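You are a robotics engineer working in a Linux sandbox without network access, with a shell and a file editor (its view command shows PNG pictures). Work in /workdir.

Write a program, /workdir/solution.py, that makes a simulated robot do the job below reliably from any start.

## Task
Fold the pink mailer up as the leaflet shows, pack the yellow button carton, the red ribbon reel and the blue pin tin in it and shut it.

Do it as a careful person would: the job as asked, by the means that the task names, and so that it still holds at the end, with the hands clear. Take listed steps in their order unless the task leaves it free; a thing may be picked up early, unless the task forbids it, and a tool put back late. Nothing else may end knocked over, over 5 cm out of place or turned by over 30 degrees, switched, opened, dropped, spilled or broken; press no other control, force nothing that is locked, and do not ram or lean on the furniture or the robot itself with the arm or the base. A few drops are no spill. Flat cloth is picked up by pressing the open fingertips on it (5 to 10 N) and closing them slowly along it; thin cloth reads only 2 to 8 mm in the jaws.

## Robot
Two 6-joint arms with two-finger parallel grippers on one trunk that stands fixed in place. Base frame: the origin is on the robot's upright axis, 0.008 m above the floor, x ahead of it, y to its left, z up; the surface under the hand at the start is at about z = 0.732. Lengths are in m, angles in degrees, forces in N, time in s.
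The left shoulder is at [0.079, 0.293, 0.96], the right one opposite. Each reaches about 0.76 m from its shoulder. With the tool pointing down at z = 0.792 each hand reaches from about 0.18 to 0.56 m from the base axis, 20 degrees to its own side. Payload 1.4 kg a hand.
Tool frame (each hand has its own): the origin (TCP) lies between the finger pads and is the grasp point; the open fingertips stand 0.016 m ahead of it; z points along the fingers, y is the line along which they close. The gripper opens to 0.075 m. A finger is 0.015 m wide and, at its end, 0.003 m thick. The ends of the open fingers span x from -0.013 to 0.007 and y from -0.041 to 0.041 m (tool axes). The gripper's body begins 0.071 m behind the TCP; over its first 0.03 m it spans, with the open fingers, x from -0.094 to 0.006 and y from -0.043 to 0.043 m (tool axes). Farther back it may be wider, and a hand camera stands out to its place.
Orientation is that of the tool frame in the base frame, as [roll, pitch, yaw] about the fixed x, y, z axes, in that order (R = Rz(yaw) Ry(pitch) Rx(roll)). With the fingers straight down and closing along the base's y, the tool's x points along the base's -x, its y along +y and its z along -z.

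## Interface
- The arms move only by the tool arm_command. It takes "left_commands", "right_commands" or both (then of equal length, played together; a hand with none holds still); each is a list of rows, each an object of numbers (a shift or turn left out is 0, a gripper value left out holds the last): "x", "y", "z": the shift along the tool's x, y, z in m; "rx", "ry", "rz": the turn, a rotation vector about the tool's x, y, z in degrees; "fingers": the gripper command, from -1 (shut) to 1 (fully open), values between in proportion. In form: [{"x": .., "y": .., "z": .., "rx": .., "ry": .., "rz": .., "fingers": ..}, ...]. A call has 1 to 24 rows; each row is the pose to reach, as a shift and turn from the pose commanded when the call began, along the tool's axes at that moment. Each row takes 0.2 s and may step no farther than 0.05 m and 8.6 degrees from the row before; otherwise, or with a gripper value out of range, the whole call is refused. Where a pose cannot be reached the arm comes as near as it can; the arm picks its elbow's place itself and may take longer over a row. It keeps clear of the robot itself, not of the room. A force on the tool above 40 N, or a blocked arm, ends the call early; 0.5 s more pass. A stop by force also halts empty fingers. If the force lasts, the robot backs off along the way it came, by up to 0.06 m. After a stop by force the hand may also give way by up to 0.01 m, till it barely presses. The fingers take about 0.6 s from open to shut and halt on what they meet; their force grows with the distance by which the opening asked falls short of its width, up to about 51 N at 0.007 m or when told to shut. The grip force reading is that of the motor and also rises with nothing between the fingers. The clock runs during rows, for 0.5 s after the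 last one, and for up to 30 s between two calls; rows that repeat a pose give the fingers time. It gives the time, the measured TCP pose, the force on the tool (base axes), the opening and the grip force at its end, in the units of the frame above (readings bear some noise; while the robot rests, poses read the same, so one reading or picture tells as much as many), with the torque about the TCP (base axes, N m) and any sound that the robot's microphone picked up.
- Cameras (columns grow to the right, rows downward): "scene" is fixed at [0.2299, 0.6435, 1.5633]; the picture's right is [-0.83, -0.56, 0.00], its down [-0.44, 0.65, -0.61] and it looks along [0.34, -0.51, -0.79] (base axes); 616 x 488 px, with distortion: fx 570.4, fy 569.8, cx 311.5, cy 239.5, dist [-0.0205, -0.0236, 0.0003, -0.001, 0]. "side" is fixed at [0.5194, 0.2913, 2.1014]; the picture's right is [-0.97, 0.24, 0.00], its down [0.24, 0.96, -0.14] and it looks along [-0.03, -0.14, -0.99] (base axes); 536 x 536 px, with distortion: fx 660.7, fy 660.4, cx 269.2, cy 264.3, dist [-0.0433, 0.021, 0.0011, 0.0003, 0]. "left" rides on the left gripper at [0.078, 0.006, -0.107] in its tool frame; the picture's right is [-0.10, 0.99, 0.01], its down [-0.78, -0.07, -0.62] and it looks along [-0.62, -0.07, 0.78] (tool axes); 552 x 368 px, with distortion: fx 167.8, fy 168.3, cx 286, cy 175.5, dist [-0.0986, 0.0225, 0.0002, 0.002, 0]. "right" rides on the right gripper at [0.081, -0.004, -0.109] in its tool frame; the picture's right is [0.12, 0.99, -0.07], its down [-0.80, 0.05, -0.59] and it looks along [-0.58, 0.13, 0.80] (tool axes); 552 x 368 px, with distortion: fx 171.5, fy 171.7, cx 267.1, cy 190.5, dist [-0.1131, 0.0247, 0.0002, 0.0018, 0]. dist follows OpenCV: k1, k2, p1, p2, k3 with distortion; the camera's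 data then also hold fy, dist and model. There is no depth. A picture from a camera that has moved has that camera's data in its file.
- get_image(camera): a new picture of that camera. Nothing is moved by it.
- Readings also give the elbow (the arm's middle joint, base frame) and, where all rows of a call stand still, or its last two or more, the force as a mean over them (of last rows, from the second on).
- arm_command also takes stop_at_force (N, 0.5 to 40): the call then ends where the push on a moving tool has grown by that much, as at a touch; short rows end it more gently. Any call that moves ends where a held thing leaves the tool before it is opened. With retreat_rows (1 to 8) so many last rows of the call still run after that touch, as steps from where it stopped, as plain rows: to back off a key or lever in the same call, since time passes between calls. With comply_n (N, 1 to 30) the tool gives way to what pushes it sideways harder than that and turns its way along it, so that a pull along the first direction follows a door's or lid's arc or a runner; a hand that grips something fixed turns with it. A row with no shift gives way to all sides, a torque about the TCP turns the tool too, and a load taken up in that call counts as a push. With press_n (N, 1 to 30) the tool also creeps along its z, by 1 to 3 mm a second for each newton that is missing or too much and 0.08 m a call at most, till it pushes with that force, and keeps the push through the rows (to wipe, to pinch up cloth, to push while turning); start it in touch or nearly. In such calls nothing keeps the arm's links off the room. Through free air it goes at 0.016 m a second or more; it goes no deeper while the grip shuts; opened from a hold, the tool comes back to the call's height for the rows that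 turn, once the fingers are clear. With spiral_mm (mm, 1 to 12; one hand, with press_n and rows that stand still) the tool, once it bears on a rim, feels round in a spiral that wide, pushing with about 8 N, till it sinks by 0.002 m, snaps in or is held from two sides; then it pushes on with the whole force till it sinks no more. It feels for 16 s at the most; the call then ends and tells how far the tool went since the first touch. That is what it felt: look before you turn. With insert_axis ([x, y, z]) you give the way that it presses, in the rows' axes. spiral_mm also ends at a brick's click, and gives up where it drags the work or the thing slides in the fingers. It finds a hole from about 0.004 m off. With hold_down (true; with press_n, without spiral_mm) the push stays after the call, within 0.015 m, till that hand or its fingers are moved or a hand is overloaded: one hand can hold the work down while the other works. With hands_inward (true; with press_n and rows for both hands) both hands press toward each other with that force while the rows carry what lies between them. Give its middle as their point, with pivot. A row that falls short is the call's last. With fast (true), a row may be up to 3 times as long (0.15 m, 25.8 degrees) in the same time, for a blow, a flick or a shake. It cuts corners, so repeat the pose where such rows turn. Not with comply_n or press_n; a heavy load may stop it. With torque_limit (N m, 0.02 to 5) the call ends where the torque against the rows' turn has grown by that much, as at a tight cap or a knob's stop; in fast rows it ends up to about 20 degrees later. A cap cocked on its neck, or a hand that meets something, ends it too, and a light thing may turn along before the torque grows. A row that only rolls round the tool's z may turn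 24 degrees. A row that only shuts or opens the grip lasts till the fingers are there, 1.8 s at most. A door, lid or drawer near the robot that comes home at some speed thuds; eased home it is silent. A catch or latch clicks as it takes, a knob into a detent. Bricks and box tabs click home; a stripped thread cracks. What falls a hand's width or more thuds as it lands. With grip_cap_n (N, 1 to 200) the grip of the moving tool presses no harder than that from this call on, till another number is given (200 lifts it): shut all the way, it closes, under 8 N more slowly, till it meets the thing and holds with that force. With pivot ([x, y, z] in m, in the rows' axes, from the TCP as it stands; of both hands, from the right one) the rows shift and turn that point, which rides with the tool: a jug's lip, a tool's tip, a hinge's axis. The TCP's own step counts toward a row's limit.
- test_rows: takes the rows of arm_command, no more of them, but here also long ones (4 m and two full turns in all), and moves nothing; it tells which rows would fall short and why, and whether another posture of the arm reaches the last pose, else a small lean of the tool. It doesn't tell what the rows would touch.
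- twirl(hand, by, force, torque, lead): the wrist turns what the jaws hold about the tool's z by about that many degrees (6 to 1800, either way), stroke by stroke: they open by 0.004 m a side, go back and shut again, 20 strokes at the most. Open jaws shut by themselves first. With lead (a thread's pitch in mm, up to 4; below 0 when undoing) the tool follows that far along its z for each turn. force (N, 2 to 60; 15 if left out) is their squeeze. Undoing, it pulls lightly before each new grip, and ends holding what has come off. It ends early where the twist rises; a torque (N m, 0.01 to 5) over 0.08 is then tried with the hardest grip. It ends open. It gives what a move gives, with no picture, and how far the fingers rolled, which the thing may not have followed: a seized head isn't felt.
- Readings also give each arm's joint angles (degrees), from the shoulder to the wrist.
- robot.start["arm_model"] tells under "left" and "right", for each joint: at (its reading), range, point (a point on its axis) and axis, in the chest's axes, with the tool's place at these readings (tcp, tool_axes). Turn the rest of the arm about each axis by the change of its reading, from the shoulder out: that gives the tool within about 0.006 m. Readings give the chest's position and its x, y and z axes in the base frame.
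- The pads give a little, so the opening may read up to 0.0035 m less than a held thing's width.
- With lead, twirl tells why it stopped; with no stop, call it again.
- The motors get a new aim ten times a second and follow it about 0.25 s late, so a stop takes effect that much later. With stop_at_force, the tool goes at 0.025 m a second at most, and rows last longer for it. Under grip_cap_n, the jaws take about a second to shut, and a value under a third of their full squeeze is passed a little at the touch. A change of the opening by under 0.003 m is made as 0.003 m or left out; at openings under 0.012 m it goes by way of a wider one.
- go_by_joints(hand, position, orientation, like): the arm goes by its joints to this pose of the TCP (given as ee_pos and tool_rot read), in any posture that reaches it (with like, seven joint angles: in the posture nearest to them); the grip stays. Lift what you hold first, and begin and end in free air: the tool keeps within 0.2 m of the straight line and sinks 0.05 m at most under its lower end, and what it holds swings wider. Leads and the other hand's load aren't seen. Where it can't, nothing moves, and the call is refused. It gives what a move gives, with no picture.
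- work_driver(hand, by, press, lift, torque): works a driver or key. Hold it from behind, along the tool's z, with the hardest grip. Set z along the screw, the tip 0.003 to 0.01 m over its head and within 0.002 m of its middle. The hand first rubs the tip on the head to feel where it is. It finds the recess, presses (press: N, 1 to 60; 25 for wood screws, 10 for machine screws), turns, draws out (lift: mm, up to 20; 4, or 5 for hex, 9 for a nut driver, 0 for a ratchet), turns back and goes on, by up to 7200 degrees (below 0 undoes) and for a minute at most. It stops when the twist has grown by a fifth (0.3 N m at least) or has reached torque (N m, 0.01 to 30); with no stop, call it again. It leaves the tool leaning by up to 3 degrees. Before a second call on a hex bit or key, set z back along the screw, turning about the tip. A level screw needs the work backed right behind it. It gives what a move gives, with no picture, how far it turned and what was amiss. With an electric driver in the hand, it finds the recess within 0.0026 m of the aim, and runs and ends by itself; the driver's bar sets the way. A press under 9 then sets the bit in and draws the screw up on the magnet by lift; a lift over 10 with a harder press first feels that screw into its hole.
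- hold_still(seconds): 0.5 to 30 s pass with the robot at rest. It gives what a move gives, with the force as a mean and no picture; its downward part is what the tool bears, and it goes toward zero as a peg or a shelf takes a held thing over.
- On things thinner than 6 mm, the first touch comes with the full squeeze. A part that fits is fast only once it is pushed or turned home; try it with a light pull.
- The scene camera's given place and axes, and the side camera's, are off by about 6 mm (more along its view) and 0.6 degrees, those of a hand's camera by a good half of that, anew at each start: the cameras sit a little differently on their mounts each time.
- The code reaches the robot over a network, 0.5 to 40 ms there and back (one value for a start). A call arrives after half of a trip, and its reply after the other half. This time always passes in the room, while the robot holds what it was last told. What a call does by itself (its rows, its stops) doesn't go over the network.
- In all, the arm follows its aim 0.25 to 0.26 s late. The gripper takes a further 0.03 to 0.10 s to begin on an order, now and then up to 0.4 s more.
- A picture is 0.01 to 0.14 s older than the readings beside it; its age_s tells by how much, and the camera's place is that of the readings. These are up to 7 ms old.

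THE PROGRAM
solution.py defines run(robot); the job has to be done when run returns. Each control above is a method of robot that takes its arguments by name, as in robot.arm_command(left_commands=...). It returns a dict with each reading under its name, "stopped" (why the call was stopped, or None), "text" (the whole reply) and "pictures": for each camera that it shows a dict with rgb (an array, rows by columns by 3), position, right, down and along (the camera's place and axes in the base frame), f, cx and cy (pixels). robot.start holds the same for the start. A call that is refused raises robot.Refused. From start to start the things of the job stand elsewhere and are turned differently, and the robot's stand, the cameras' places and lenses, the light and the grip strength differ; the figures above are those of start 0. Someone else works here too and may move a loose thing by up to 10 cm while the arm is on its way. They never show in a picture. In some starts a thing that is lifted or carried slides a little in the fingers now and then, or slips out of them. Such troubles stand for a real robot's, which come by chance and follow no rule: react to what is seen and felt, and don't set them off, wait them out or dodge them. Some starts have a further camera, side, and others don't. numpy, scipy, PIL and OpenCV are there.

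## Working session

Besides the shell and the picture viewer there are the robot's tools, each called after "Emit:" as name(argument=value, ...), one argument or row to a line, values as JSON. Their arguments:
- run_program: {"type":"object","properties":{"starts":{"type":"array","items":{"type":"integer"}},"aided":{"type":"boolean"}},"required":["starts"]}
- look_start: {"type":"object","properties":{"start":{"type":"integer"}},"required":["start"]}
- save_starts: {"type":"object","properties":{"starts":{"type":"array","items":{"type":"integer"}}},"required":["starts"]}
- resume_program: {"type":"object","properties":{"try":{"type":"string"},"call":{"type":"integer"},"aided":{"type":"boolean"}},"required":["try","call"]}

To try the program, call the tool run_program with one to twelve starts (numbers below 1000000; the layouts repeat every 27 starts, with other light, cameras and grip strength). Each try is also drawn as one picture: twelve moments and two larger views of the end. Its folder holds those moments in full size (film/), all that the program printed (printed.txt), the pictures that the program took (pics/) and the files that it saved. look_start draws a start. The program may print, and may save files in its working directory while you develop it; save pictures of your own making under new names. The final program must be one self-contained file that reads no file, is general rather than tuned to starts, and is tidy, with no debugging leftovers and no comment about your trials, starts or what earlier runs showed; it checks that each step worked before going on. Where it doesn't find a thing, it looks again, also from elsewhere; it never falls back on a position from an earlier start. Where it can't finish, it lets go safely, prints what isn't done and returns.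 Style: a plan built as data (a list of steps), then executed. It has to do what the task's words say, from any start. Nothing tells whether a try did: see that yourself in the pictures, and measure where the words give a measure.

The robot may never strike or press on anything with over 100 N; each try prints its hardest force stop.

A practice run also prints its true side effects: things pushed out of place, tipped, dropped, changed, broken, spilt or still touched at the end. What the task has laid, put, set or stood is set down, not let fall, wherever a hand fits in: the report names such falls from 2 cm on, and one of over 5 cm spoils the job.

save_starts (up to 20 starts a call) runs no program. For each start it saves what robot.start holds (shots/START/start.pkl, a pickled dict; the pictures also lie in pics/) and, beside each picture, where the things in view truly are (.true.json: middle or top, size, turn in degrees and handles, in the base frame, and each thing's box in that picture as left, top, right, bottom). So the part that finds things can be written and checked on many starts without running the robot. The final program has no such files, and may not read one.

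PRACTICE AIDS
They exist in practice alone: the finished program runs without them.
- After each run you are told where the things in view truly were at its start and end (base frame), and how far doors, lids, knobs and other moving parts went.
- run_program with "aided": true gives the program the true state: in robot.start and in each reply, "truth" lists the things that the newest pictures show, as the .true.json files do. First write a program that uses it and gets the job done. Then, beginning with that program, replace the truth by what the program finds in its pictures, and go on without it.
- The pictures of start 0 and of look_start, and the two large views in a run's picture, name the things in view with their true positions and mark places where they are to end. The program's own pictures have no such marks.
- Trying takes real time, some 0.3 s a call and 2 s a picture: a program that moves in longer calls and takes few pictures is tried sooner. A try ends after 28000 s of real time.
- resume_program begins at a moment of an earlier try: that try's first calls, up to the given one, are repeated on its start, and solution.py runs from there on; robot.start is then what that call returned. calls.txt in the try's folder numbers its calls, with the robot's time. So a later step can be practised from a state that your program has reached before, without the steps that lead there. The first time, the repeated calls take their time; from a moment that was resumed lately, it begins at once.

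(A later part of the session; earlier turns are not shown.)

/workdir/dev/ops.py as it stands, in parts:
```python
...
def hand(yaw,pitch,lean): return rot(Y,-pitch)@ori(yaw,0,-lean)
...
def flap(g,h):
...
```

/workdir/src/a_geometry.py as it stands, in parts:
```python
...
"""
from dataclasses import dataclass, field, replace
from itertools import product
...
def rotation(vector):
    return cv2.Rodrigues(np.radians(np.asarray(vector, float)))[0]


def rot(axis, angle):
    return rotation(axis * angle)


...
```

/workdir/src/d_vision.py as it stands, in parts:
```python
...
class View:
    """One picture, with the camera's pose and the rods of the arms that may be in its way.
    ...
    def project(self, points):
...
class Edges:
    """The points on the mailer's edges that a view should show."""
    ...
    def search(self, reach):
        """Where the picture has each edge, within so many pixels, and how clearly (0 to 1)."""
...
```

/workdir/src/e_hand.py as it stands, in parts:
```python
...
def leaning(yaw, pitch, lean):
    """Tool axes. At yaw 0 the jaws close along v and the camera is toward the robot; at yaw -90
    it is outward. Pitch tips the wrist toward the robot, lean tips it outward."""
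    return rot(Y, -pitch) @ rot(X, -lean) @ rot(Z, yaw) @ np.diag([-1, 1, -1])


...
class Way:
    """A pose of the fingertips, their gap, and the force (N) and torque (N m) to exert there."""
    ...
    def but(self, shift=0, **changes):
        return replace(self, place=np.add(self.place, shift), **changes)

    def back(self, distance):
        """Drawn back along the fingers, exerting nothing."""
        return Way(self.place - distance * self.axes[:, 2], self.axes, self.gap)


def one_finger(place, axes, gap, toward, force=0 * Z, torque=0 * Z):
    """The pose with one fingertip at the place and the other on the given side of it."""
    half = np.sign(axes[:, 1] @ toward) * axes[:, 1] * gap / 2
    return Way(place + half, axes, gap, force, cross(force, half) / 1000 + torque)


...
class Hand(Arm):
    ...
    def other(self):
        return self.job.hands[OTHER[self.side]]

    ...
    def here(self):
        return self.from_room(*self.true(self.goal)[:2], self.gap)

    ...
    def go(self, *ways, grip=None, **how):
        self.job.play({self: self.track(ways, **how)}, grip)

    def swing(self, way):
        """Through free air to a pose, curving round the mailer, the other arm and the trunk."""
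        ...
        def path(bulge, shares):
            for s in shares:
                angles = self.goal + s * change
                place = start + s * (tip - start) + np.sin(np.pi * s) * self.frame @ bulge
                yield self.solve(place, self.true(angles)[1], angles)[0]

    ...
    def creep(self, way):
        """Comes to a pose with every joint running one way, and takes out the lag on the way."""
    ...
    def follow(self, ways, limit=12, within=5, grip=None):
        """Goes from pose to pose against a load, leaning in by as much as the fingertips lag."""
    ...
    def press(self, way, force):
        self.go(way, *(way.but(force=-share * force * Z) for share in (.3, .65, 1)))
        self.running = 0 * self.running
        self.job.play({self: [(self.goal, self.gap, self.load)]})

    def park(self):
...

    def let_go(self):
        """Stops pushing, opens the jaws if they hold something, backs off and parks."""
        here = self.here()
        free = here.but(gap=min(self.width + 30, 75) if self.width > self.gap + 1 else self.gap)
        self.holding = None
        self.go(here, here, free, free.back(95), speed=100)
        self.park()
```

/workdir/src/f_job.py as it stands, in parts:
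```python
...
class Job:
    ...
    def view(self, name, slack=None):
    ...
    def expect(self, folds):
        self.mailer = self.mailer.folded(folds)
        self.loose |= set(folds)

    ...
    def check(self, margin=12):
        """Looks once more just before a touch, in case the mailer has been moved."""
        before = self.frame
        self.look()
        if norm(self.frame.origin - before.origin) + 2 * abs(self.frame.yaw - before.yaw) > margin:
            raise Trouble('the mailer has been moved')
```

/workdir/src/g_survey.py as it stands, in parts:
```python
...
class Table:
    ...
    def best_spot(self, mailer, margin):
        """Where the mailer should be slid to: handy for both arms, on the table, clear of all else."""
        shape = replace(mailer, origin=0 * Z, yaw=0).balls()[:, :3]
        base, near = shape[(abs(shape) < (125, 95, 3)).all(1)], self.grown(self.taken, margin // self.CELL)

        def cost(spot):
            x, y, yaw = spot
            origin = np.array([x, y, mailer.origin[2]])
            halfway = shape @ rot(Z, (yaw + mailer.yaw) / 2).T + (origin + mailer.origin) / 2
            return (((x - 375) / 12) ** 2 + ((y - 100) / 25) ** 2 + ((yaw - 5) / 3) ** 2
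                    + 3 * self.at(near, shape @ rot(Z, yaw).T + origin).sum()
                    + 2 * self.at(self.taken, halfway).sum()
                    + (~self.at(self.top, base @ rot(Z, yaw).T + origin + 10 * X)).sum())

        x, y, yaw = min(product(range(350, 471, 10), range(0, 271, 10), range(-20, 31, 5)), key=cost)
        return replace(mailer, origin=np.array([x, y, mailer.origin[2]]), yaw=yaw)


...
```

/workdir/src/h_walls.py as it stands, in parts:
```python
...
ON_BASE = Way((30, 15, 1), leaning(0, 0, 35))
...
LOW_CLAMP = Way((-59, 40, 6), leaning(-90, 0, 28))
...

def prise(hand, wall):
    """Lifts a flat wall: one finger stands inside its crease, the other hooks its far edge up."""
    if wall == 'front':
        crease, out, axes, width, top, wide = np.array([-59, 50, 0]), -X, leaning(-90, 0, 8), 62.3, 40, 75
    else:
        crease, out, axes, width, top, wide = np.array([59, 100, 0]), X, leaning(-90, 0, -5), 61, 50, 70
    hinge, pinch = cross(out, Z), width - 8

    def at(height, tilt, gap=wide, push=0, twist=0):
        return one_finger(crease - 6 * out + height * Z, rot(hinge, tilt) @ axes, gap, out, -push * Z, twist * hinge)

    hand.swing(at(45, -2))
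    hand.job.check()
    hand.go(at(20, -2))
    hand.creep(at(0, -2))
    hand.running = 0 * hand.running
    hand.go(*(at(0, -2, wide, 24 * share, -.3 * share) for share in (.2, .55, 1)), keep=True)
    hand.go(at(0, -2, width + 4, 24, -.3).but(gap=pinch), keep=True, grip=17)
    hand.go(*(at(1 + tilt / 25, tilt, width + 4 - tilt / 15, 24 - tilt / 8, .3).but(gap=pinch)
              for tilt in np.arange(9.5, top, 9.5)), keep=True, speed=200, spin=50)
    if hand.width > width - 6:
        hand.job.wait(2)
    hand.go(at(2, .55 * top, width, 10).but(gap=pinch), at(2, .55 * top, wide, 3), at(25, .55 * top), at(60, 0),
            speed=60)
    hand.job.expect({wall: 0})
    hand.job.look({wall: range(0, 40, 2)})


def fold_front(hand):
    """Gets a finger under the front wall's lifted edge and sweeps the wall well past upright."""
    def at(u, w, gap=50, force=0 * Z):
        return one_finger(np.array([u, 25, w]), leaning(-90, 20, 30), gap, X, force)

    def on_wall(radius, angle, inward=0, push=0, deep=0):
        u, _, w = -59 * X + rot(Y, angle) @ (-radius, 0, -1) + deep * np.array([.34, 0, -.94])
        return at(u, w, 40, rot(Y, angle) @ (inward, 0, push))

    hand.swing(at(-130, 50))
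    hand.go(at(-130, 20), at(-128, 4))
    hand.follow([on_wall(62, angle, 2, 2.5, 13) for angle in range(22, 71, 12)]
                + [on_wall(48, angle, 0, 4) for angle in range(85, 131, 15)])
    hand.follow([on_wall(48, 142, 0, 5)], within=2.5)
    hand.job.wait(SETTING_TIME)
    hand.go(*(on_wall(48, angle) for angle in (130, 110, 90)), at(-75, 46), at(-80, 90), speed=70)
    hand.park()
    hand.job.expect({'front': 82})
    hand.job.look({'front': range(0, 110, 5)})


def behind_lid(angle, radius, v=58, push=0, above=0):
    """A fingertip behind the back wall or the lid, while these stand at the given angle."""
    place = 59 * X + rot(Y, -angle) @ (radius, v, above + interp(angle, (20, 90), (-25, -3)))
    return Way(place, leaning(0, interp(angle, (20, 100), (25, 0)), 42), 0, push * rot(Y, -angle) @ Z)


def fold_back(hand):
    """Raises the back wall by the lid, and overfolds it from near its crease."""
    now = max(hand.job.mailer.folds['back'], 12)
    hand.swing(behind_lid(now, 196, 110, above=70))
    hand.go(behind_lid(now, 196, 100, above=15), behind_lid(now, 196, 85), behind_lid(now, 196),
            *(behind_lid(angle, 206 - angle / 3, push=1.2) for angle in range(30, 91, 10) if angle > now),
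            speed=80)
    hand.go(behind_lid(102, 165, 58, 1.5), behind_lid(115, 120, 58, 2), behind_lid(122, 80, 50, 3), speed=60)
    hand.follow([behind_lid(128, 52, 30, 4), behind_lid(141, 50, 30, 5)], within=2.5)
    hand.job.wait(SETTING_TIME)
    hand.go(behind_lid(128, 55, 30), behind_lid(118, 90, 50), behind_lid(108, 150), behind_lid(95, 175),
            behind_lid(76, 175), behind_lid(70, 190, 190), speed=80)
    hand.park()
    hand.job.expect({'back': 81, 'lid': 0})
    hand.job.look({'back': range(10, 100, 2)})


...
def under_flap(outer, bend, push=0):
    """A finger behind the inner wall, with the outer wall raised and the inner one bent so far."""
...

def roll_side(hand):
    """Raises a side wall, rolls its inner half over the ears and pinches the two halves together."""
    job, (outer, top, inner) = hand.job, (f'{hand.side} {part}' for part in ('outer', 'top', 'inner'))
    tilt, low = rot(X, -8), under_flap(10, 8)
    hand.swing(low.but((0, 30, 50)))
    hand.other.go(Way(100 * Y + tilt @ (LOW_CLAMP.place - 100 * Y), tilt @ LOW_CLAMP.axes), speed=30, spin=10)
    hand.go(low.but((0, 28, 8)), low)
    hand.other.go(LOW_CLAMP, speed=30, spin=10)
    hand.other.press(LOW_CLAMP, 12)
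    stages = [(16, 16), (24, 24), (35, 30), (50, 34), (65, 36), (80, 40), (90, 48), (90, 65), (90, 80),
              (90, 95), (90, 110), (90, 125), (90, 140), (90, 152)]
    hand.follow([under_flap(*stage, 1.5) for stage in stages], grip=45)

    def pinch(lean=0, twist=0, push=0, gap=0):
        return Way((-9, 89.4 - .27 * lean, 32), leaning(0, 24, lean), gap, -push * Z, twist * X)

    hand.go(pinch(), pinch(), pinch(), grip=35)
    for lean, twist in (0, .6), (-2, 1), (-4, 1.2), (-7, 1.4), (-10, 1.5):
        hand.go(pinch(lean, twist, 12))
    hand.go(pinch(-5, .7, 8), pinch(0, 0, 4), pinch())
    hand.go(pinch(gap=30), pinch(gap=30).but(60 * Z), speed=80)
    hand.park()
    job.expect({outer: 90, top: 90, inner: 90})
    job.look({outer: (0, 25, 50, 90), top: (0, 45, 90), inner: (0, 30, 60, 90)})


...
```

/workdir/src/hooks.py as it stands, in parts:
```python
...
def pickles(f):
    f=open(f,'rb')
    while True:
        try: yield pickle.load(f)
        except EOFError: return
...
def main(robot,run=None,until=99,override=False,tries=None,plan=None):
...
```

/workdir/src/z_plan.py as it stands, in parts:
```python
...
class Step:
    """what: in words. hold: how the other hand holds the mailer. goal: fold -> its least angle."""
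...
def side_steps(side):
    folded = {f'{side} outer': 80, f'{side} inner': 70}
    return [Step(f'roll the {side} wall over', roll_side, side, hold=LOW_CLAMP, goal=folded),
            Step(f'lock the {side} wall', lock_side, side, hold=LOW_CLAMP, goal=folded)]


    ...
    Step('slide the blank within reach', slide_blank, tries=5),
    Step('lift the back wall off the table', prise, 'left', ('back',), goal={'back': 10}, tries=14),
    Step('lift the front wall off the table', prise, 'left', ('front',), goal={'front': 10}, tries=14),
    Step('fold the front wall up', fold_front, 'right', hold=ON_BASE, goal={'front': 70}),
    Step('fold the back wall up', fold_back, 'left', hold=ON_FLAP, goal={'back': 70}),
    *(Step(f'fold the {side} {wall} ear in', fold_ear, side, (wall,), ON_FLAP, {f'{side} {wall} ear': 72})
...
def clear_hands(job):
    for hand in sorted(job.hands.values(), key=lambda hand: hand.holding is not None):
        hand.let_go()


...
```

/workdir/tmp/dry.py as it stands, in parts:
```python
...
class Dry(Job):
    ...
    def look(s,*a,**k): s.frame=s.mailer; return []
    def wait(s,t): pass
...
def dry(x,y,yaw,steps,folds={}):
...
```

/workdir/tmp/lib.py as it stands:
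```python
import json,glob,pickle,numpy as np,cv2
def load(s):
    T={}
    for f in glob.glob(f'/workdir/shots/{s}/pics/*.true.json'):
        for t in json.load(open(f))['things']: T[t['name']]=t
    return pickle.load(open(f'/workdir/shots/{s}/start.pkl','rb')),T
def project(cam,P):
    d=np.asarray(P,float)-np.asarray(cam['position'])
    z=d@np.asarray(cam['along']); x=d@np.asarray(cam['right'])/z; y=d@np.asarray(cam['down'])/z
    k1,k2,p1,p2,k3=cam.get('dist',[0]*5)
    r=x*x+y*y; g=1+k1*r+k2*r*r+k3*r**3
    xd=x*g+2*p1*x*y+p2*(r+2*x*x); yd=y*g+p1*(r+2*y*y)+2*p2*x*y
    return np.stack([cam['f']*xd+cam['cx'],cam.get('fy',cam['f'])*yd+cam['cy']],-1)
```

View /workdir/start0/pics/000_scene.png

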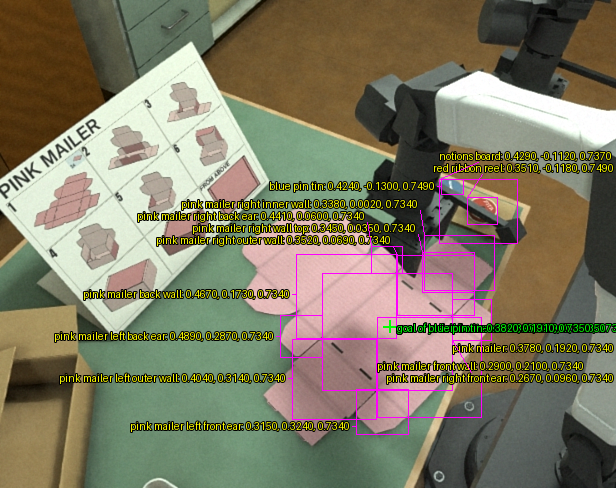

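```bash
cd /workdir && grep -E "look" runs/091_start20/log.txt | cut -c1-150 | head -40; cat tmp/vt3.py tmp/mont.py; ls runs/091_start20/pics | head -12; ls runs/091_start20/pics | wc -l
```

```text
#232 229s   look q0.64 -1.5,-0.5,-0.6 back -1/18
#237 231s   look q0.24 0.0,0.0,-0.3
#419 446s   look q0.81 0.9,-0.2,-0.7 Lfear 80/90 Lbear 82/90 Ltop 89/79 Linner -0/100
#437 464s   look q0.90 2.0,-0.5,-1.0
#442 467s   look q0.91 0.9,-0.3,-0.7 Ltop 70/81
#492 518s   look q0.84 0.5,0.1,-0.5 front 98/90 Ltop 89/81 Linner 92/98 Rfear 79/87 Rtop 85/56 Rinner 26/57
#527 556s   look q0.87 0.8,0.4,-0.1 Ltop 74/81 Rinner 54/47
exec(open('vt2.py').read().split('for d in D[')[0])
ims=[]
for d in D:
    if d['tag'] not in sys.argv: continue
    true=Mailer(d['c'],d['yaw']).folded(d['ang'])
    V=[View(d['pics'][n][0],fixed.get(n,d['pics'][n][1:]),(.02,.3) if n in fixed else (.4,1.2),R(d,n)) for n in ('scene','left','right')]
    ims.append(np.hstack([draw(v,true)[40:-40,20:-20] for v in V]))
cv2.imwrite('a.png',np.vstack(ims))
import sys,cv2,numpy as np
def mont(files,cols,w,out,labels=None):
    ims=[]
    for i,f in enumerate(files):
        im=cv2.imread(f) if isinstance(f,str) else f
        if im is None: im=np.zeros((10,10,3),np.uint8)
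        s=w/im.shape[1]; im=cv2.resize(im,None,fx=s,fy=s,interpolation=cv2.INTER_AREA if s<1 else cv2.INTER_CUBIC)
        lab=labels[i] if labels else (f[-28:] if isinstance(f,str) else str(i))
        cv2.putText(im,lab,(3,14),0,0.45,(0,255,255),1)
        ims.append(im)
    h=max(i.shape[0] for i in ims)
    rows=(len(ims)+cols-1)//cols
    M=np.zeros((rows*h,cols*w,3),np.uint8)
    for i,im in enumerate(ims):
        M[(i//cols)*h:(i//cols)*h+im.shape[0],(i%cols)*w:(i%cols)*w+min(w,im.shape[1])]=im[:,:w]
    cv2.imwrite(out,M)
if __name__=='__main__':
    mont(sys.argv[4:],int(sys.argv[2]),int(sys.argv[3]),sys.argv[1])
000_left.json
000_left.png
000_right.json
000_right.png
000_scene.json
000_scene.png
000_side.json
000_side.png
001_scene.json
001_scene.png
002_right.json
002_right.png
402
```

```bash
cd /workdir && cat tmp/dry.py; sed -n 1,60p tmp/vt.py
```

```text
import sys,time,pickle; sys.path[:0]=['/workdir/src','/workdir/tmp']
from lib import load
from z_plan import *
st,T=load(7)
W={}
def note(k,v,lim):
    if v<lim: W[k]=min(W.get(k,999),round(v))
def balls(h):
    r=h.rods(h.goal,h.gap); return np.vstack([np.c_[r[:,:3]*s+r[:,3:6]*(1-s),r[:,6]] for s in np.linspace(0,1,6)])
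_reach=Hand.reach
def reach(s,tip,axes,q):
    q,m=s.solve(tip,axes,q); p,R,_,_=s.true(q); lim=''.join(str(j+1) for j in range(6) if abs(q[j]-s.limits[:,j]).min()<6.1)
    note(f'{s.side[0]}J{lim}',-norm(turn(R@axes.T)),-3); return q
Hand.reach=reach
class Dry(Job):
    def play(s,tracks,grip=None):
        for h,tr in tracks.items():
            B=balls(h.other)
            for q,g,l in tr[::-3]:
                r=h.rods(q,g); note(h.side[0]+'T',clearance(r,TRUNK),3); note('arms',clearance(r,B),8); note(h.side[0]+'Z',(np.minimum(r[:6,2],r[:6,5])-r[:6,6]).min()-740,5)
            h.rows(tr); h.readings=h.goal; h.width=max(h.gap,2.4)
    def look(s,*a,**k): s.frame=s.mailer; return []
    def wait(s,t): pass
class R: start=st
def dry(x,y,yaw,steps,folds={}):
    j=Dry(R); j.mailer=j.frame=Mailer(np.array([x,y,740.]),yaw).folded(folds); out=[]
    for h in j.hands.values(): h.errors['tilt']*=0; h.park()
    for i in steps:
        W.clear(); s=PLAN[i]
        try: attempt(j,s)
        except Trouble as e: W[str(e)]=0
        if s.action is prise: j.expect({s.details[0]:17})
        if W: out.append(f'{i}:'+','.join(f'{k}{v:+}' for k,v in W.items()))
    return ' '.join(out)
if __name__=='__main__':
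    from multiprocessing import Pool
    a,b=map(int,sys.argv[1:3]); P=eval(sys.argv[3]); F={} if a<12 else {k:90 for k in BLANK.names[1:] if k not in('lid','tuck','left wing','right wing')}
    print({i:PLAN[i].action.__name__ for i in range(a,b)})
    def f(p): return dry(*p,range(a,b),F)
    P=list(P)
    for p,r in zip(P,Pool(2).map(f,P)): print(p,r)
import sys,pickle,time; sys.path[:0]=['/workdir/src','/workdir/tmp']
from d_vision import *
np.set_printoptions(precision=1,suppress=True,linewidth=200)
def rods(arms,own):
    out=[]
    for h,(p,R,pts,axs,gap) in arms.items():
        p=p+16*R[:,2]; L=[((0,s*(gap/2+2),0),(x,s*(gap/2+9),-87),9) for s in(-1,1) for x in(0,-20,-40,-60)]+[((x,-30,-104),(x,30,-104),26) for x in(-14,-44,-74)]+[((-44,0,-117),(-44,0,-200),36)]
        if h!=own: L+=[((0,0,-138),(85,0,-138),12),((88,0,-135),(88,0,-134),30)]
        out+=[(p+R@a,p+R@b,r) for a,b,r in L]+[(pts[4]-40*axs[4],pts[4]+30*axs[4],42),(pts[3],pts[4]+20*axs[4],42),(pts[2],pts[3],42),(pts[1],pts[2],55)]
    return [np.array(c,float) for c in zip(*out)]
def draw(view,m):
    im=cv2.resize(view.picture['rgb'][...,::-1],None,fx=2,fy=2,interpolation=cv2.INTER_CUBIC); e=Edges(view,m); o,c=e.search(2)
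    for q,s,k in zip(e.pixel,e.outline,c): cv2.circle(im,(int(q[0]*2+1),int(q[1]*2+1)),1,((255,0,0) if s else (0,160,0)) if k>.3 else (0,255,255),-1)
    if len(e.pixel): x,y=np.clip(np.median(e.pixel,0)*2-260,0,np.array(im.shape[1::-1])-520).astype(int)
    else: x=y=0
    return im[y:y+520,x:x+520]
if __name__=='__main__':
    D=pickle.load(open('/workdir/tmp/folded.pkl','rb'))
    s,out=pickle.load(open('/workdir/runs/005_start7/out.pkl','rb')); T={t['name']:t for t in s['truth']}['pink mailer']; m0=Mailer(np.array(T['centre'])*1000,T['yaw']+90)
    NO=[np.zeros((1,3)),np.ones((1,3)),np.zeros(1)]; fixed={}
    for n,c in out[1]['fixed'].items():
        v=View(c,pose_of(c),(1,10),NO); t=time.time(); _,q,_=fit(m0,[v],np.zeros(19),(25,15,8,4,2,2)); fixed[n]=(v.axes,v.eye); print(n,q,turn(v.axes@pose_of(c)[0].T),v.eye-pose_of(c)[1],time.time()-t)
    rng=np.random.default_rng(0); ims=[]
    for d in D[16:]:
        true=Mailer(d['c'],d['yaw']).folded(d['ang']); row=[]
        for cams in(('scene','side','left','right'),('scene','left','right'),('left','right')):
            V=[View(d['pics'][n][0],fixed.get(n,d['pics'][n][1:]),(.02,.3) if n in fixed else (.4,1.2),rods(d['arms'],n)) for n in cams]
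            m=replace(true,origin=true.origin+np.r_[rng.normal(0,5,2),0],yaw=true.yaw+rng.normal(0,2)); t=time.time()
            m,q,_=fit(m,V,np.r_[10,10,5,[3]*16],(16,10,6,4,2)); da={k:m.folds[k]-true.folds[k] for k in m.folds}; k=max(da,key=lambda k:abs(da[k]))
            row.append('%4.1f %4.1f %4.1f q%.2f %-15s%3.0f'%(*(m.origin-true.origin)[:2],m.yaw-true.yaw,q,k,da[k]))
            if len(cams)==4 and d['tag'] in sys.argv: ims.append(np.hstack([draw(v,m) for v in V if v.picture is not d['pics']['side'][0]]))
        print(d['tag'],' | '.join(row),'%.1fs'%(time.time()-t))
    if ims: cv2.imwrite('/workdir/tmp/a.png',np.vstack(ims))
```

```bash
cd /workdir && cat > tmp/lk.py <<'EOF'
"""offline looks: L=looks(run); views(run,d); draw"""
import sys,pickle,glob,time; sys.path[:0]=['/workdir/src','/workdir/tmp']
from hooks import *
def looks(run): return list(pickles(f'/workdir/runs/{run}/looks.pkl'))
_F={}
def files(run):
    if run not in _F: _F[run]=sorted((f for f in glob.glob(f'/workdir/runs/{run}/pics/*.png') if not f.split('/')[-1].startswith('000_')),key=lambda f:int(f.split('/')[-1].split('_')[0]))
    return _F[run]
def views(run,d):
    V=[]
    for v in d['views']:
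        f=files(run)[v['picture']['n']]; p=dict(v['picture'],rgb=cv2.imread(f)[...,::-1]); V.append(View(p,v['pose'],v['slack'],v['rods'],v['cast'])); V[-1].name=f.split('_')[-1][:-4]
    return V
def draw(view,m,size=460,zoom=2):
    im=cv2.resize(view.picture['rgb'][...,::-1],None,fx=zoom,fy=zoom,interpolation=cv2.INTER_CUBIC); e=Edges(view,m); o,c=e.search(2)
    for q,s,k in zip(e.pixel,e.outline,c): cv2.circle(im,(int(q[0]*zoom+1),int(q[1]*zoom+1)),1,((255,0,0) if s else (0,160,0)) if k>.3 else (0,255,255),-1)
    x,y=np.clip(view.project(m.origin+30*Z)*zoom-size/2,0,np.array(im.shape[1::-1])-size).astype(int)
    return im[y:y+size,x:x+size]
if __name__=='__main__':
    run=sys.argv[1]; L=looks(run); ims=[]
    for n in sys.argv[2:]:
        d=min(L,key=lambda d:abs(d['n']-int(n))); ims.append(np.hstack([draw(v,d['true'] or d['after'],400,1.5) for v in views(run,d)]))
    cv2.imwrite('/workdir/tmp/a.png',np.vstack(ims))
EOF
OMP_NUM_THREADS=1 python3 tmp/lk.py 091_start20 232 237
```

```text
(no output)
```

View /workdir/tmp/a.png

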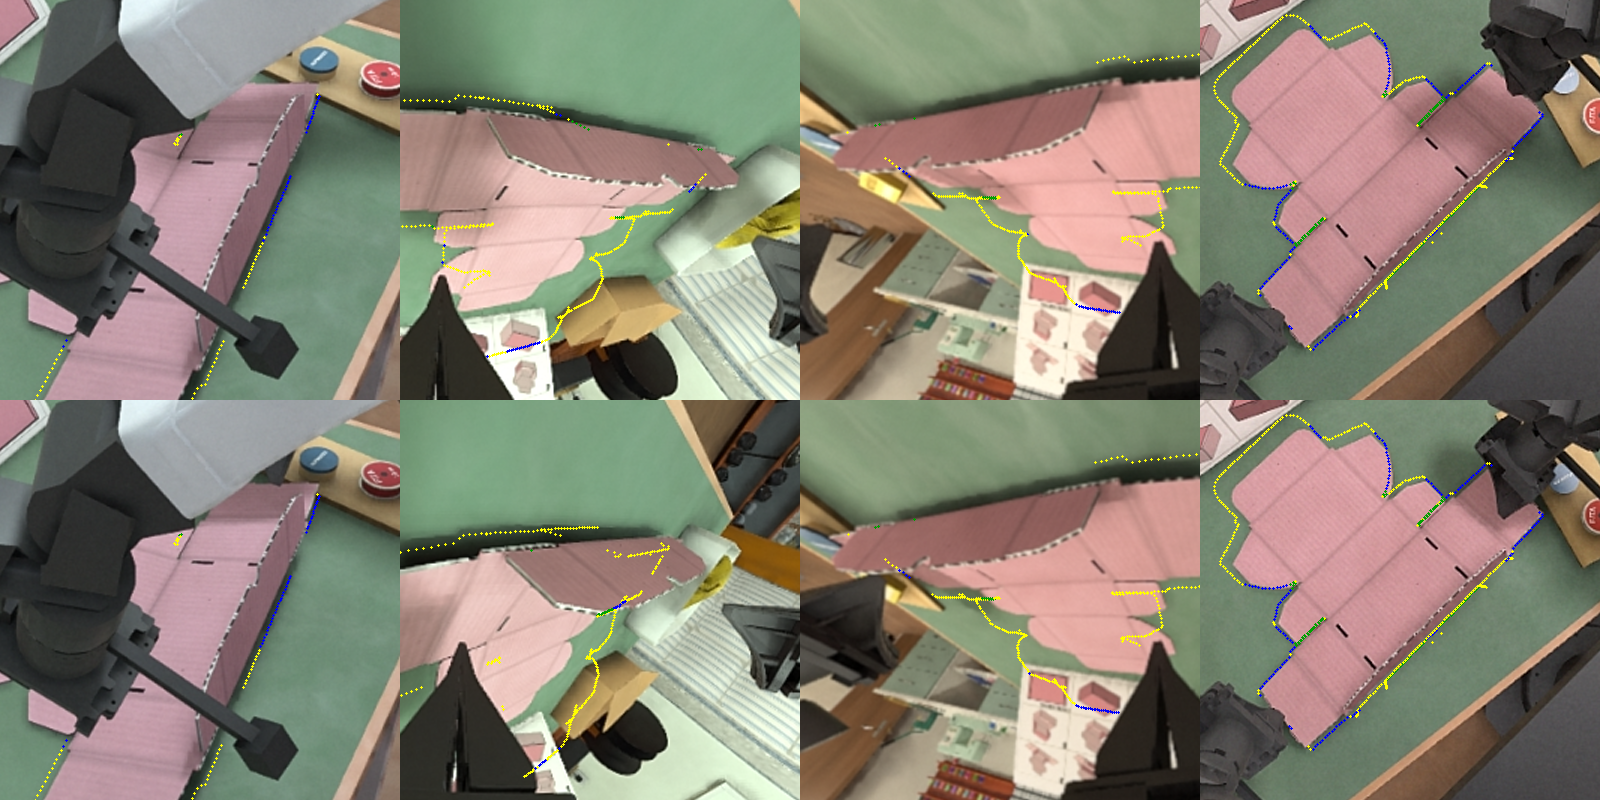

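```bash
cd /workdir && grep -E "roll_side" runs/091_start20/moves.txt | sed -n '14,29p;45,62p' | cut -c1-150; grep EXTRA runs/091_start20/log.txt | cut -c1-200 | head
```

```text
#400 roll_side:176 l -11,79,82 e-3,-1,2 f1,-1,-3 g54 c0,-3,0,-1 Linner=14 Ltop=38
#401 roll_side:176 l -8,81,68 e-0,-3,1 f1,1,-3 g72 c0,-3,0,-1 Ltop=54
#402 roll_side:176 l -8,82,58 e-0,-1,0 f1,0,-3 g72 c0,-3,0,-1 Louter=88 Ltop=71
#403 roll_side:176 l -8,74,51 e1,-2,2 f1,1,-5 g56 c0,-3,0,-1 Lbear=105 Linner=18 Ltop=79
#404 roll_side:176 l -8,79,39 e2,2,-2 f-0,2,-0 g46 c0,-3,0,-1 Lbear=89 Linner=61 Ltop=70
#405 roll_side:176 l -9,79,33 e2,2,-1 f-1,1,1 g35 c0,-3,0,-1 Linner=66 Ltop=79
#406 roll_side:176 l -10,81,31 e2,0,1 f-0,3,-0 g28 c0,-3,0,-1 Linner=71 Ltop=82
#407 roll_side:181 l -10,86,32 e-1,-3,-0 f-0,1,1 g9 c0,-3,0,-1 Linner=110 Ltop=69
#408 roll_side:183 l -12,86,30 e-3,-3,-2 f-1,1,-10 g9 c0,-3,0,-1 
#409 roll_side:183 l -13,88,29 e-4,-2,-3 f-1,1,-10 g9 c0,-3,0,-1 Louter=90
#410 roll_side:183 l -13,88,29 e-4,-3,-3 f-2,1,-10 g9 c0,-3,0,-1 Linner=107 Ltop=73
#411 roll_side:183 l -13,88,29 e-4,-3,-3 f-2,1,-10 g10 c0,-3,0,-1 Linner=103 Ltop=77
#412 roll_side:183 l -13,89,29 e-4,-3,-3 f-2,1,-10 g12 c0,-3,0,-1 Linner=99 Ltop=81
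#413 roll_side:184 l -9,87,31 e-0,-3,-1 f-0,-0,1 g9 c0,-3,0,-1 back=87
#414 roll_side:185 l -7,88,92 e2,-1,-0 f-1,-2,1 g30 c0,-3,0,-1 
#415 roll_side:186 l -0,191,131 e-0,1,1 f0,0,-1 g0 c0,-3,0,0 
#466 roll_side:176 r -11,85,91 e-2,6,-2 f2,-2,-2 g34 c1,-0,0,1 
#467 roll_side:176 r -11,83,90 e-2,4,-3 f1,-2,-2 g34 c1,-0,0,1 Rtop=27
#468 roll_side:176 r -10,83,90 e-1,3,-3 f1,-2,-1 g34 c1,-0,0,1 
#469 roll_side:176 r -10,78,82 e-2,-2,1 f1,-2,-2 g54 c1,-0,0,1 Rtop=44
#470 roll_side:176 r -8,78,74 e-1,-7,6 f2,-1,-4 g72 c1,-0,0,1 Rtop=54
#471 roll_side:176 r -7,80,71 e1,-4,3 f2,-1,-3 g72 c1,-0,0,1 Rtop=57
#472 roll_side:176 r -7,81,70 e0,-4,2 f2,-1,-3 g72 c1,-0,0,1 
#473 roll_side:176 r -7,82,55 e1,-1,-2 f0,0,-2 g72 c1,-0,0,1 Rtop=81
#474 roll_side:176 r -8,78,49 e1,1,0 f1,0,-2 g57 c1,-0,0,1 Rtop=95
#475 roll_side:176 r -7,76,46 e3,-1,6 f1,0,-4 g47 c1,-0,0,1 Rinner=22
#476 roll_side:176 r -7,76,46 e3,-1,5 f1,0,-5 g47 c1,-0,0,1 
#477 roll_side:176 r -8,77,43 e3,0,2 f1,0,-5 g47 c1,-0,0,1 Rinner=26 Rtop=92
#478 roll_side:176 r -8,77,35 e3,-1,1 f0,1,-4 g35 c1,-0,0,1 Rinner=39 Rtop=98
#479 roll_side:176 r -8,80,31 e4,-1,1 f-0,1,-3 g28 c1,-0,0,1 Rinner=51
#480 roll_side:181 r -9,84,30 e0,-6,-2 f-1,1,2 g19 c1,-0,0,1 Rinner=68 Rtop=94
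#481 roll_side:183 r -12,86,27 e-3,-3,-5 f-1,2,-10 g19 c1,-0,0,1 
#482 roll_side:183 r -12,86,28 e-3,-4,-4 f-2,3,-11 g19 c1,-0,0,1 Rinner=72 Rtop=90
#483 roll_side:183 r -12,86,28 e-3,-5,-4 f-2,3,-11 g19 c1,-0,0,1 
#412 440s EXTRA {'heard': 'click, click'}
```

```bash
cd /workdir && python3 - <<'EOF'
import re
p='src/h_walls.py'; s=open(p).read()
a=s.index('def prise(hand, wall):'); b=s.index('def fold_front(hand):')
s=s[:a]+'''def lift_front(hand):
    """One finger stands inside the front crease while the other hooks the flat wall's edge up."""
    def at(height, tilt, gap=75, push=0, twist=0):
        axes = rot(Y, tilt) @ leaning(-90, 0, 8)
        return one_finger(np.array([-53, 50, height]), axes, gap, -X, -push * Z, twist * Y)

    hand.swing(at(45, -2))
    hand.job.check()
    hand.go(at(20, -2))
    hand.creep(at(0, -2))
    hand.running = 0 * hand.running
    hand.go(*(at(0, -2, 75, 24 * share, -.3 * share) for share in (.2, .55, 1)), keep=True)
    hand.go(at(0, -2, 66, 24, -.3).but(gap=54), keep=True, grip=17)
    hand.go(*(at(1 + tilt / 25, tilt, 66 - tilt / 15, 24 - tilt / 8, .3).but(gap=54)
              for tilt in (9.5, 19, 28.5, 38)), keep=True, speed=200, spin=50)
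    if hand.width > 56:
        hand.job.wait(2)
    hand.go(at(2, 22, 62, 10).but(gap=54), at(2, 22, 75, 3), at(25, 22), at(60, 0), speed=60)
    hand.job.expect({'front': 0})
    hand.job.look({'front': range(0, 40, 2)})


'''+s[b:]
a=s.index('def fold_back(hand):'); b=s.index("    hand.go(behind_lid(102, 165")
s=s[:a]+'''def lift_back(hand):
    """The other hand tips the blank by its front wall, so that a finger gets under the lid."""
    now = hand.job.mailer.folds['back'] + 9
    hand.swing(behind_lid(now, 196, 170, above=25))
    hand.other.go(LOW_CLAMP.turned(-20 * Y, -59 * X).but(force=-8 * Z), spin=20)
    hand.go(behind_lid(now, 196, 105), behind_lid(now, 196), speed=80)
    hand.other.go(LOW_CLAMP.turned(20 * Y, -59 * X).but(force=-12 * Z, torque=.4 * Y), spin=20, grip=45)
    hand.follow([behind_lid(angle, 206 - angle / 3, push=angle / 30) for angle in range(20, 91, 10) if angle > now],
                within=12)
    hand.job.wait(2)
    hand.go(*(behind_lid(angle, 206 - angle / 3) for angle in (80, 65, 50, 35)), behind_lid(35, 196, 190), speed=90)
    hand.other.go(LOW_CLAMP.but(force=-12 * Z), spin=20)
    hand.park()
    hand.job.expect({'back': 38, 'lid': 0})
    hand.job.look({'back': range(0, 60, 2)})


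def fold_back(hand):
    """Raises the back wall by the lid, and overfolds it from near its crease."""
    now = hand.job.mailer.folds['back'] - 3
    hand.swing(behind_lid(now, 196, 170))
    hand.go(behind_lid(now, 206 - now / 3),
            *(behind_lid(angle, 206 - angle / 3, push=1.2) for angle in range(30, 91, 10) if angle > now),
            speed=80)
'''+s[b:]
a=s.index('def roll_side(hand):')
s=s[:a]+'''def raise_flat_side(hand):
    """The other hand tips the mailer sideways, so that a finger gets under the flap."""
    low = under_flap(10, 8)
    hand.swing(low.but((0, 30, 50)))
    hand.other.go(LOW_CLAMP.turned(-8 * X, 100 * Y), speed=30, spin=10)
    hand.go(low.but((0, 28, 8)), low)
    hand.other.go(LOW_CLAMP, speed=30, spin=10)
    hand.other.press(LOW_CLAMP, 12)
    stages = (16, 16), (24, 24), (35, 30), (50, 34), (65, 36), (80, 40), (90, 48), (90, 65), (90, 80), (90, 95)
    hand.follow([under_flap(*stage, 1.5) for stage in stages], grip=45)


def raise_curled_side(hand, now):
    """A flap that has been rolled and has sprung back is raised by its outer wall."""
    def at(angle, push=0):
        lean, gap = (interp(angle, (50, 90), span) for span in ((42, 17), (72, 52)))
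        place = (-12, 93.3, 0) + rot(X, angle) @ (0, 55, -3)
        return one_finger(place, leaning(0, 24, lean), gap, -Y, push * rot(X, angle) @ Z)

    hand.swing(at(now - 14).but((0, 30, 55)))
    hand.go(at(now - 14).but((0, 20, 5)), at(now - 14))
    hand.follow([at(angle, 2) for angle in np.linspace(now, 90, 5)], grip=45)


def roll_side(hand):
    """Raises a side wall, rolls its inner half over the ears and works the tabs into their slots."""
    job, (outer, top, inner) = hand.job, (f'{hand.side} {part}' for part in ('outer', 'top', 'inner'))

    def pinch(lean=0, twist=0, push=0, gap=0):
        return Way((-9, 89.4 - .27 * lean, 32), leaning(0, 24, lean), gap, -push * Z, twist * X)

    if job.mailer.folds[outer] < 20:
        raise_flat_side(hand)
    else:
        raise_curled_side(hand, job.mailer.folds[outer])
    job.clicks = 0
    hand.follow([under_flap(90, bend, 1.5) for bend in (110, 125, 140, 152)])
    hand.go(pinch(), pinch(), pinch(), grip=35)
    for rock in 8, 12, 12, 15, 15:
        if hand.width > 11.5:
            hand.go(pinch(rock, -rock / 10), pinch(rock, -rock / 10))
            hand.go(pinch())
        for lean, twist in (0, .6), (-4, 1.2), (-10, 1.5):
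            hand.go(pinch(lean, twist, 12), spin=10)
        hand.go(pinch(-5, .7, 8), pinch(0, 0, 4), pinch())
        if job.clicks > 1:
            break
    hand.go(pinch(gap=30), pinch(gap=30).but(60 * Z), speed=80)
    hand.park()
    job.expect({outer: 90, top: 80, inner: 100})
    job.look({outer: (0, 25, 50, 90), top: (0, 50, 80), inner: (0, 55, 100)})


def lock_side(hand):
    """Presses on a side wall's ridge, unless both of its tabs have clicked home."""
    ridge = Way((-12, 87, 67), leaning(0, 22, 0), 3)
    if hand.job.clicks > 1:
        return
    hand.swing(ridge.but(18 * Z))
    hand.creep(ridge)
    for push in (10, 16, 22):
        hand.go(ridge.but(-2 * Z, force=-push * Z), keep=True)
    hand.go(ridge.but(force=-15 * Z), ridge, ridge.but(40 * Z))
    hand.park()
    hand.job.look()
'''
open(p,'w').write(s)

p='src/e_hand.py'; s=open(p).read()
s=s.replace('''        return Way(self.place - distance * self.axes[:, 2], self.axes, self.gap)
''','''        return Way(self.place - distance * self.axes[:, 2], self.axes, self.gap)

    def turned(self, by, about):
        return replace(self, place=about + rotation(by) @ (self.place - about), axes=rotation(by) @ self.axes)
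''')
s=s.replace('''        self.go(here, here, free, free.back(95), speed=100)
        self.park()''','''        with suppress(Trouble):
            self.go(here, here, free, free.back(95), speed=100)
        self.park()''')
s=s.replace("    def let_go(self):\n        \"\"\"Stops pushing, opens the jaws if they hold something, backs off and parks.\"\"\"\n        here = self.here()\n","    def let_go(self):\n        \"\"\"Stops pushing, opens the jaws if they hold something, backs off and parks.\"\"\"\n        here = self.here()\n")
open(p,'w').write(s)
p='src/a_geometry.py'; s=open(p).read()
s=s.replace("from dataclasses import","from contextlib import suppress\nfrom dataclasses import")
open(p,'w').write(s)
p='src/g_survey.py'; s=open(p).read()
s=s.replace("((x - 375) / 12)","((x - 382) / 12)").replace("range(350, 471, 10)","range(370, 471, 10)")
open(p,'w').write(s)
p='src/z_plan.py'; s=open(p).read()
s=s.replace('''    Step('lift the back wall off the table', prise, 'left', ('back',), goal={'back': 10}, tries=14),
    Step('lift the front wall off the table', prise, 'left', ('front',), goal={'front': 10}, tries=14),
    Step('fold the front wall up', fold_front, 'right', hold=ON_BASE, goal={'front': 70}),
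''','''    Step('lift the front wall off the table', lift_front, 'left', goal={'front': 10}, tries=14),
    Step('fold the front wall up', fold_front, 'right', hold=ON_BASE, goal={'front': 70}),
    Step('lift the back wall off the table', lift_back, 'left', hold=LOW_CLAMP, goal={'back': 27}),
''')
s=s.replace("folded = {f'{side} outer': 80, f'{side} inner': 70}","folded = {f'{side} outer': 80}")
s=s.replace('''        hand.let_go()
''','''        with suppress(Trouble):
            hand.let_go()
''')
open(p,'w').write(s)
s=open('tmp/dry.py').read().replace("        if s.action is prise: j.expect({s.details[0]:17})\n","        if s.action is lift_front: j.expect({'front':17})\n")
open('tmp/dry.py','w').write(s)
EOF
OMP_NUM_THREADS=1 python3 tmp/dry.py 2 6 "product((370,400,450),(40,200),(0,10))"
```

```text
{2: 'lift_front', 3: 'fold_front', 4: 'lift_back', 5: 'fold_back'}
(370, 40, 0) 
(370, 40, 10) 
(370, 200, 0) 4:lJ-10 5:lJ-8,lJ4-9
(370, 200, 10) 
(400, 40, 0) 4:lJ-5 5:lJ-4
(400, 40, 10) 
(400, 200, 0) 4:lJ-16 5:lJ-14,lJ4-12
(400, 200, 10) 4:lJ-7 5:lJ-5,lJ4-4
(450, 40, 0) 2:lJ4-6 4:lJ-15 5:lJ-14
(450, 40, 10) 4:lJ-5 5:lJ-4
(450, 200, 0) 4:lJ-24,lZ+5,rJ-6,lJ4-11 5:lJ-23,lJ4-34
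(450, 200, 10) 4:lJ-15,rJ-10 5:lJ-14,lJ4-9
```

```bash
cd /workdir && sed -i 's/behind_lid(now, 196, 170, above=25)/behind_lid(now, 196, 105, above=40)/; s/behind_lid(35, 196, 190), speed=90/behind_lid(35, 196, 105),\n            behind_lid(35, 196, 105, above=70), speed=90/; s/    hand.swing(behind_lid(now, 196, 170))/    hand.swing(behind_lid(now, 196, 105, above=70))/; s/    hand.go(behind_lid(now, 206 - now \/ 3),$/    hand.go(behind_lid(now, 196, 105), behind_lid(now, 196),/' src/h_walls.py && OMP_NUM_THREADS=1 python3 tmp/dry.py 2 15 "product((370,400,450),(40,200),(0,10))"
cat > solution.py <<'EOF'
import sys; sys.path[:0]=['/workdir/src']
import hooks
def run(robot): hooks.main(robot,override=True,tries=3)
EOF
```

```text
{2: 'lift_front', 3: 'fold_front', 4: 'lift_back', 5: 'fold_back', 6: 'fold_ear', 7: 'fold_ear', 8: 'fold_ear', 9: 'fold_ear', 10: 'straighten_back', 11: 'roll_side', 12: 'lock_side', 13: 'roll_side', 14: 'lock_side'}
(370, 40, 0) 11:arms-11 13:arms-11
(370, 40, 10) 11:lT-8,arms-13 13:arms+0
(370, 200, 0) 4:lJ-3 5:lJ-3,lJ4-9 9:rJ6-8 10:lJ4-8
(370, 200, 10) 8:rJ-3 13:arms+6
(400, 40, 0) 4:lJ-3 11:arms-5 13:arms-5
(400, 40, 10) 11:arms-7 13:arms+5
(400, 200, 0) 4:lJ-9 5:lJ-9,lJ4-12 9:rJ6-6 10:lJ4-11
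(400, 200, 10) 5:lJ4-4 8:rJ-9 10:lJ4-3
(450, 40, 0) 2:lJ4-6 4:lJ-15 5:lJ-13 10:lJ4-16,lJ-6 11:arms+3 13:arms+5
(450, 40, 10) 4:lJ-5 5:lJ-4 8:rJ-11 11:arms+3
(450, 200, 0) 4:lJ-19,lZ+5,rJ-6,lJ4-11 5:lJ-19,lJ4-34 6:lJ4-17 8:rJ-7 10:lJ4-26 13:rJ-5
(450, 200, 10) 4:lJ-11,rJ-10 5:lJ-10,lJ4-9 8:rJ-19 10:lJ4-21 13:rJ-4
```

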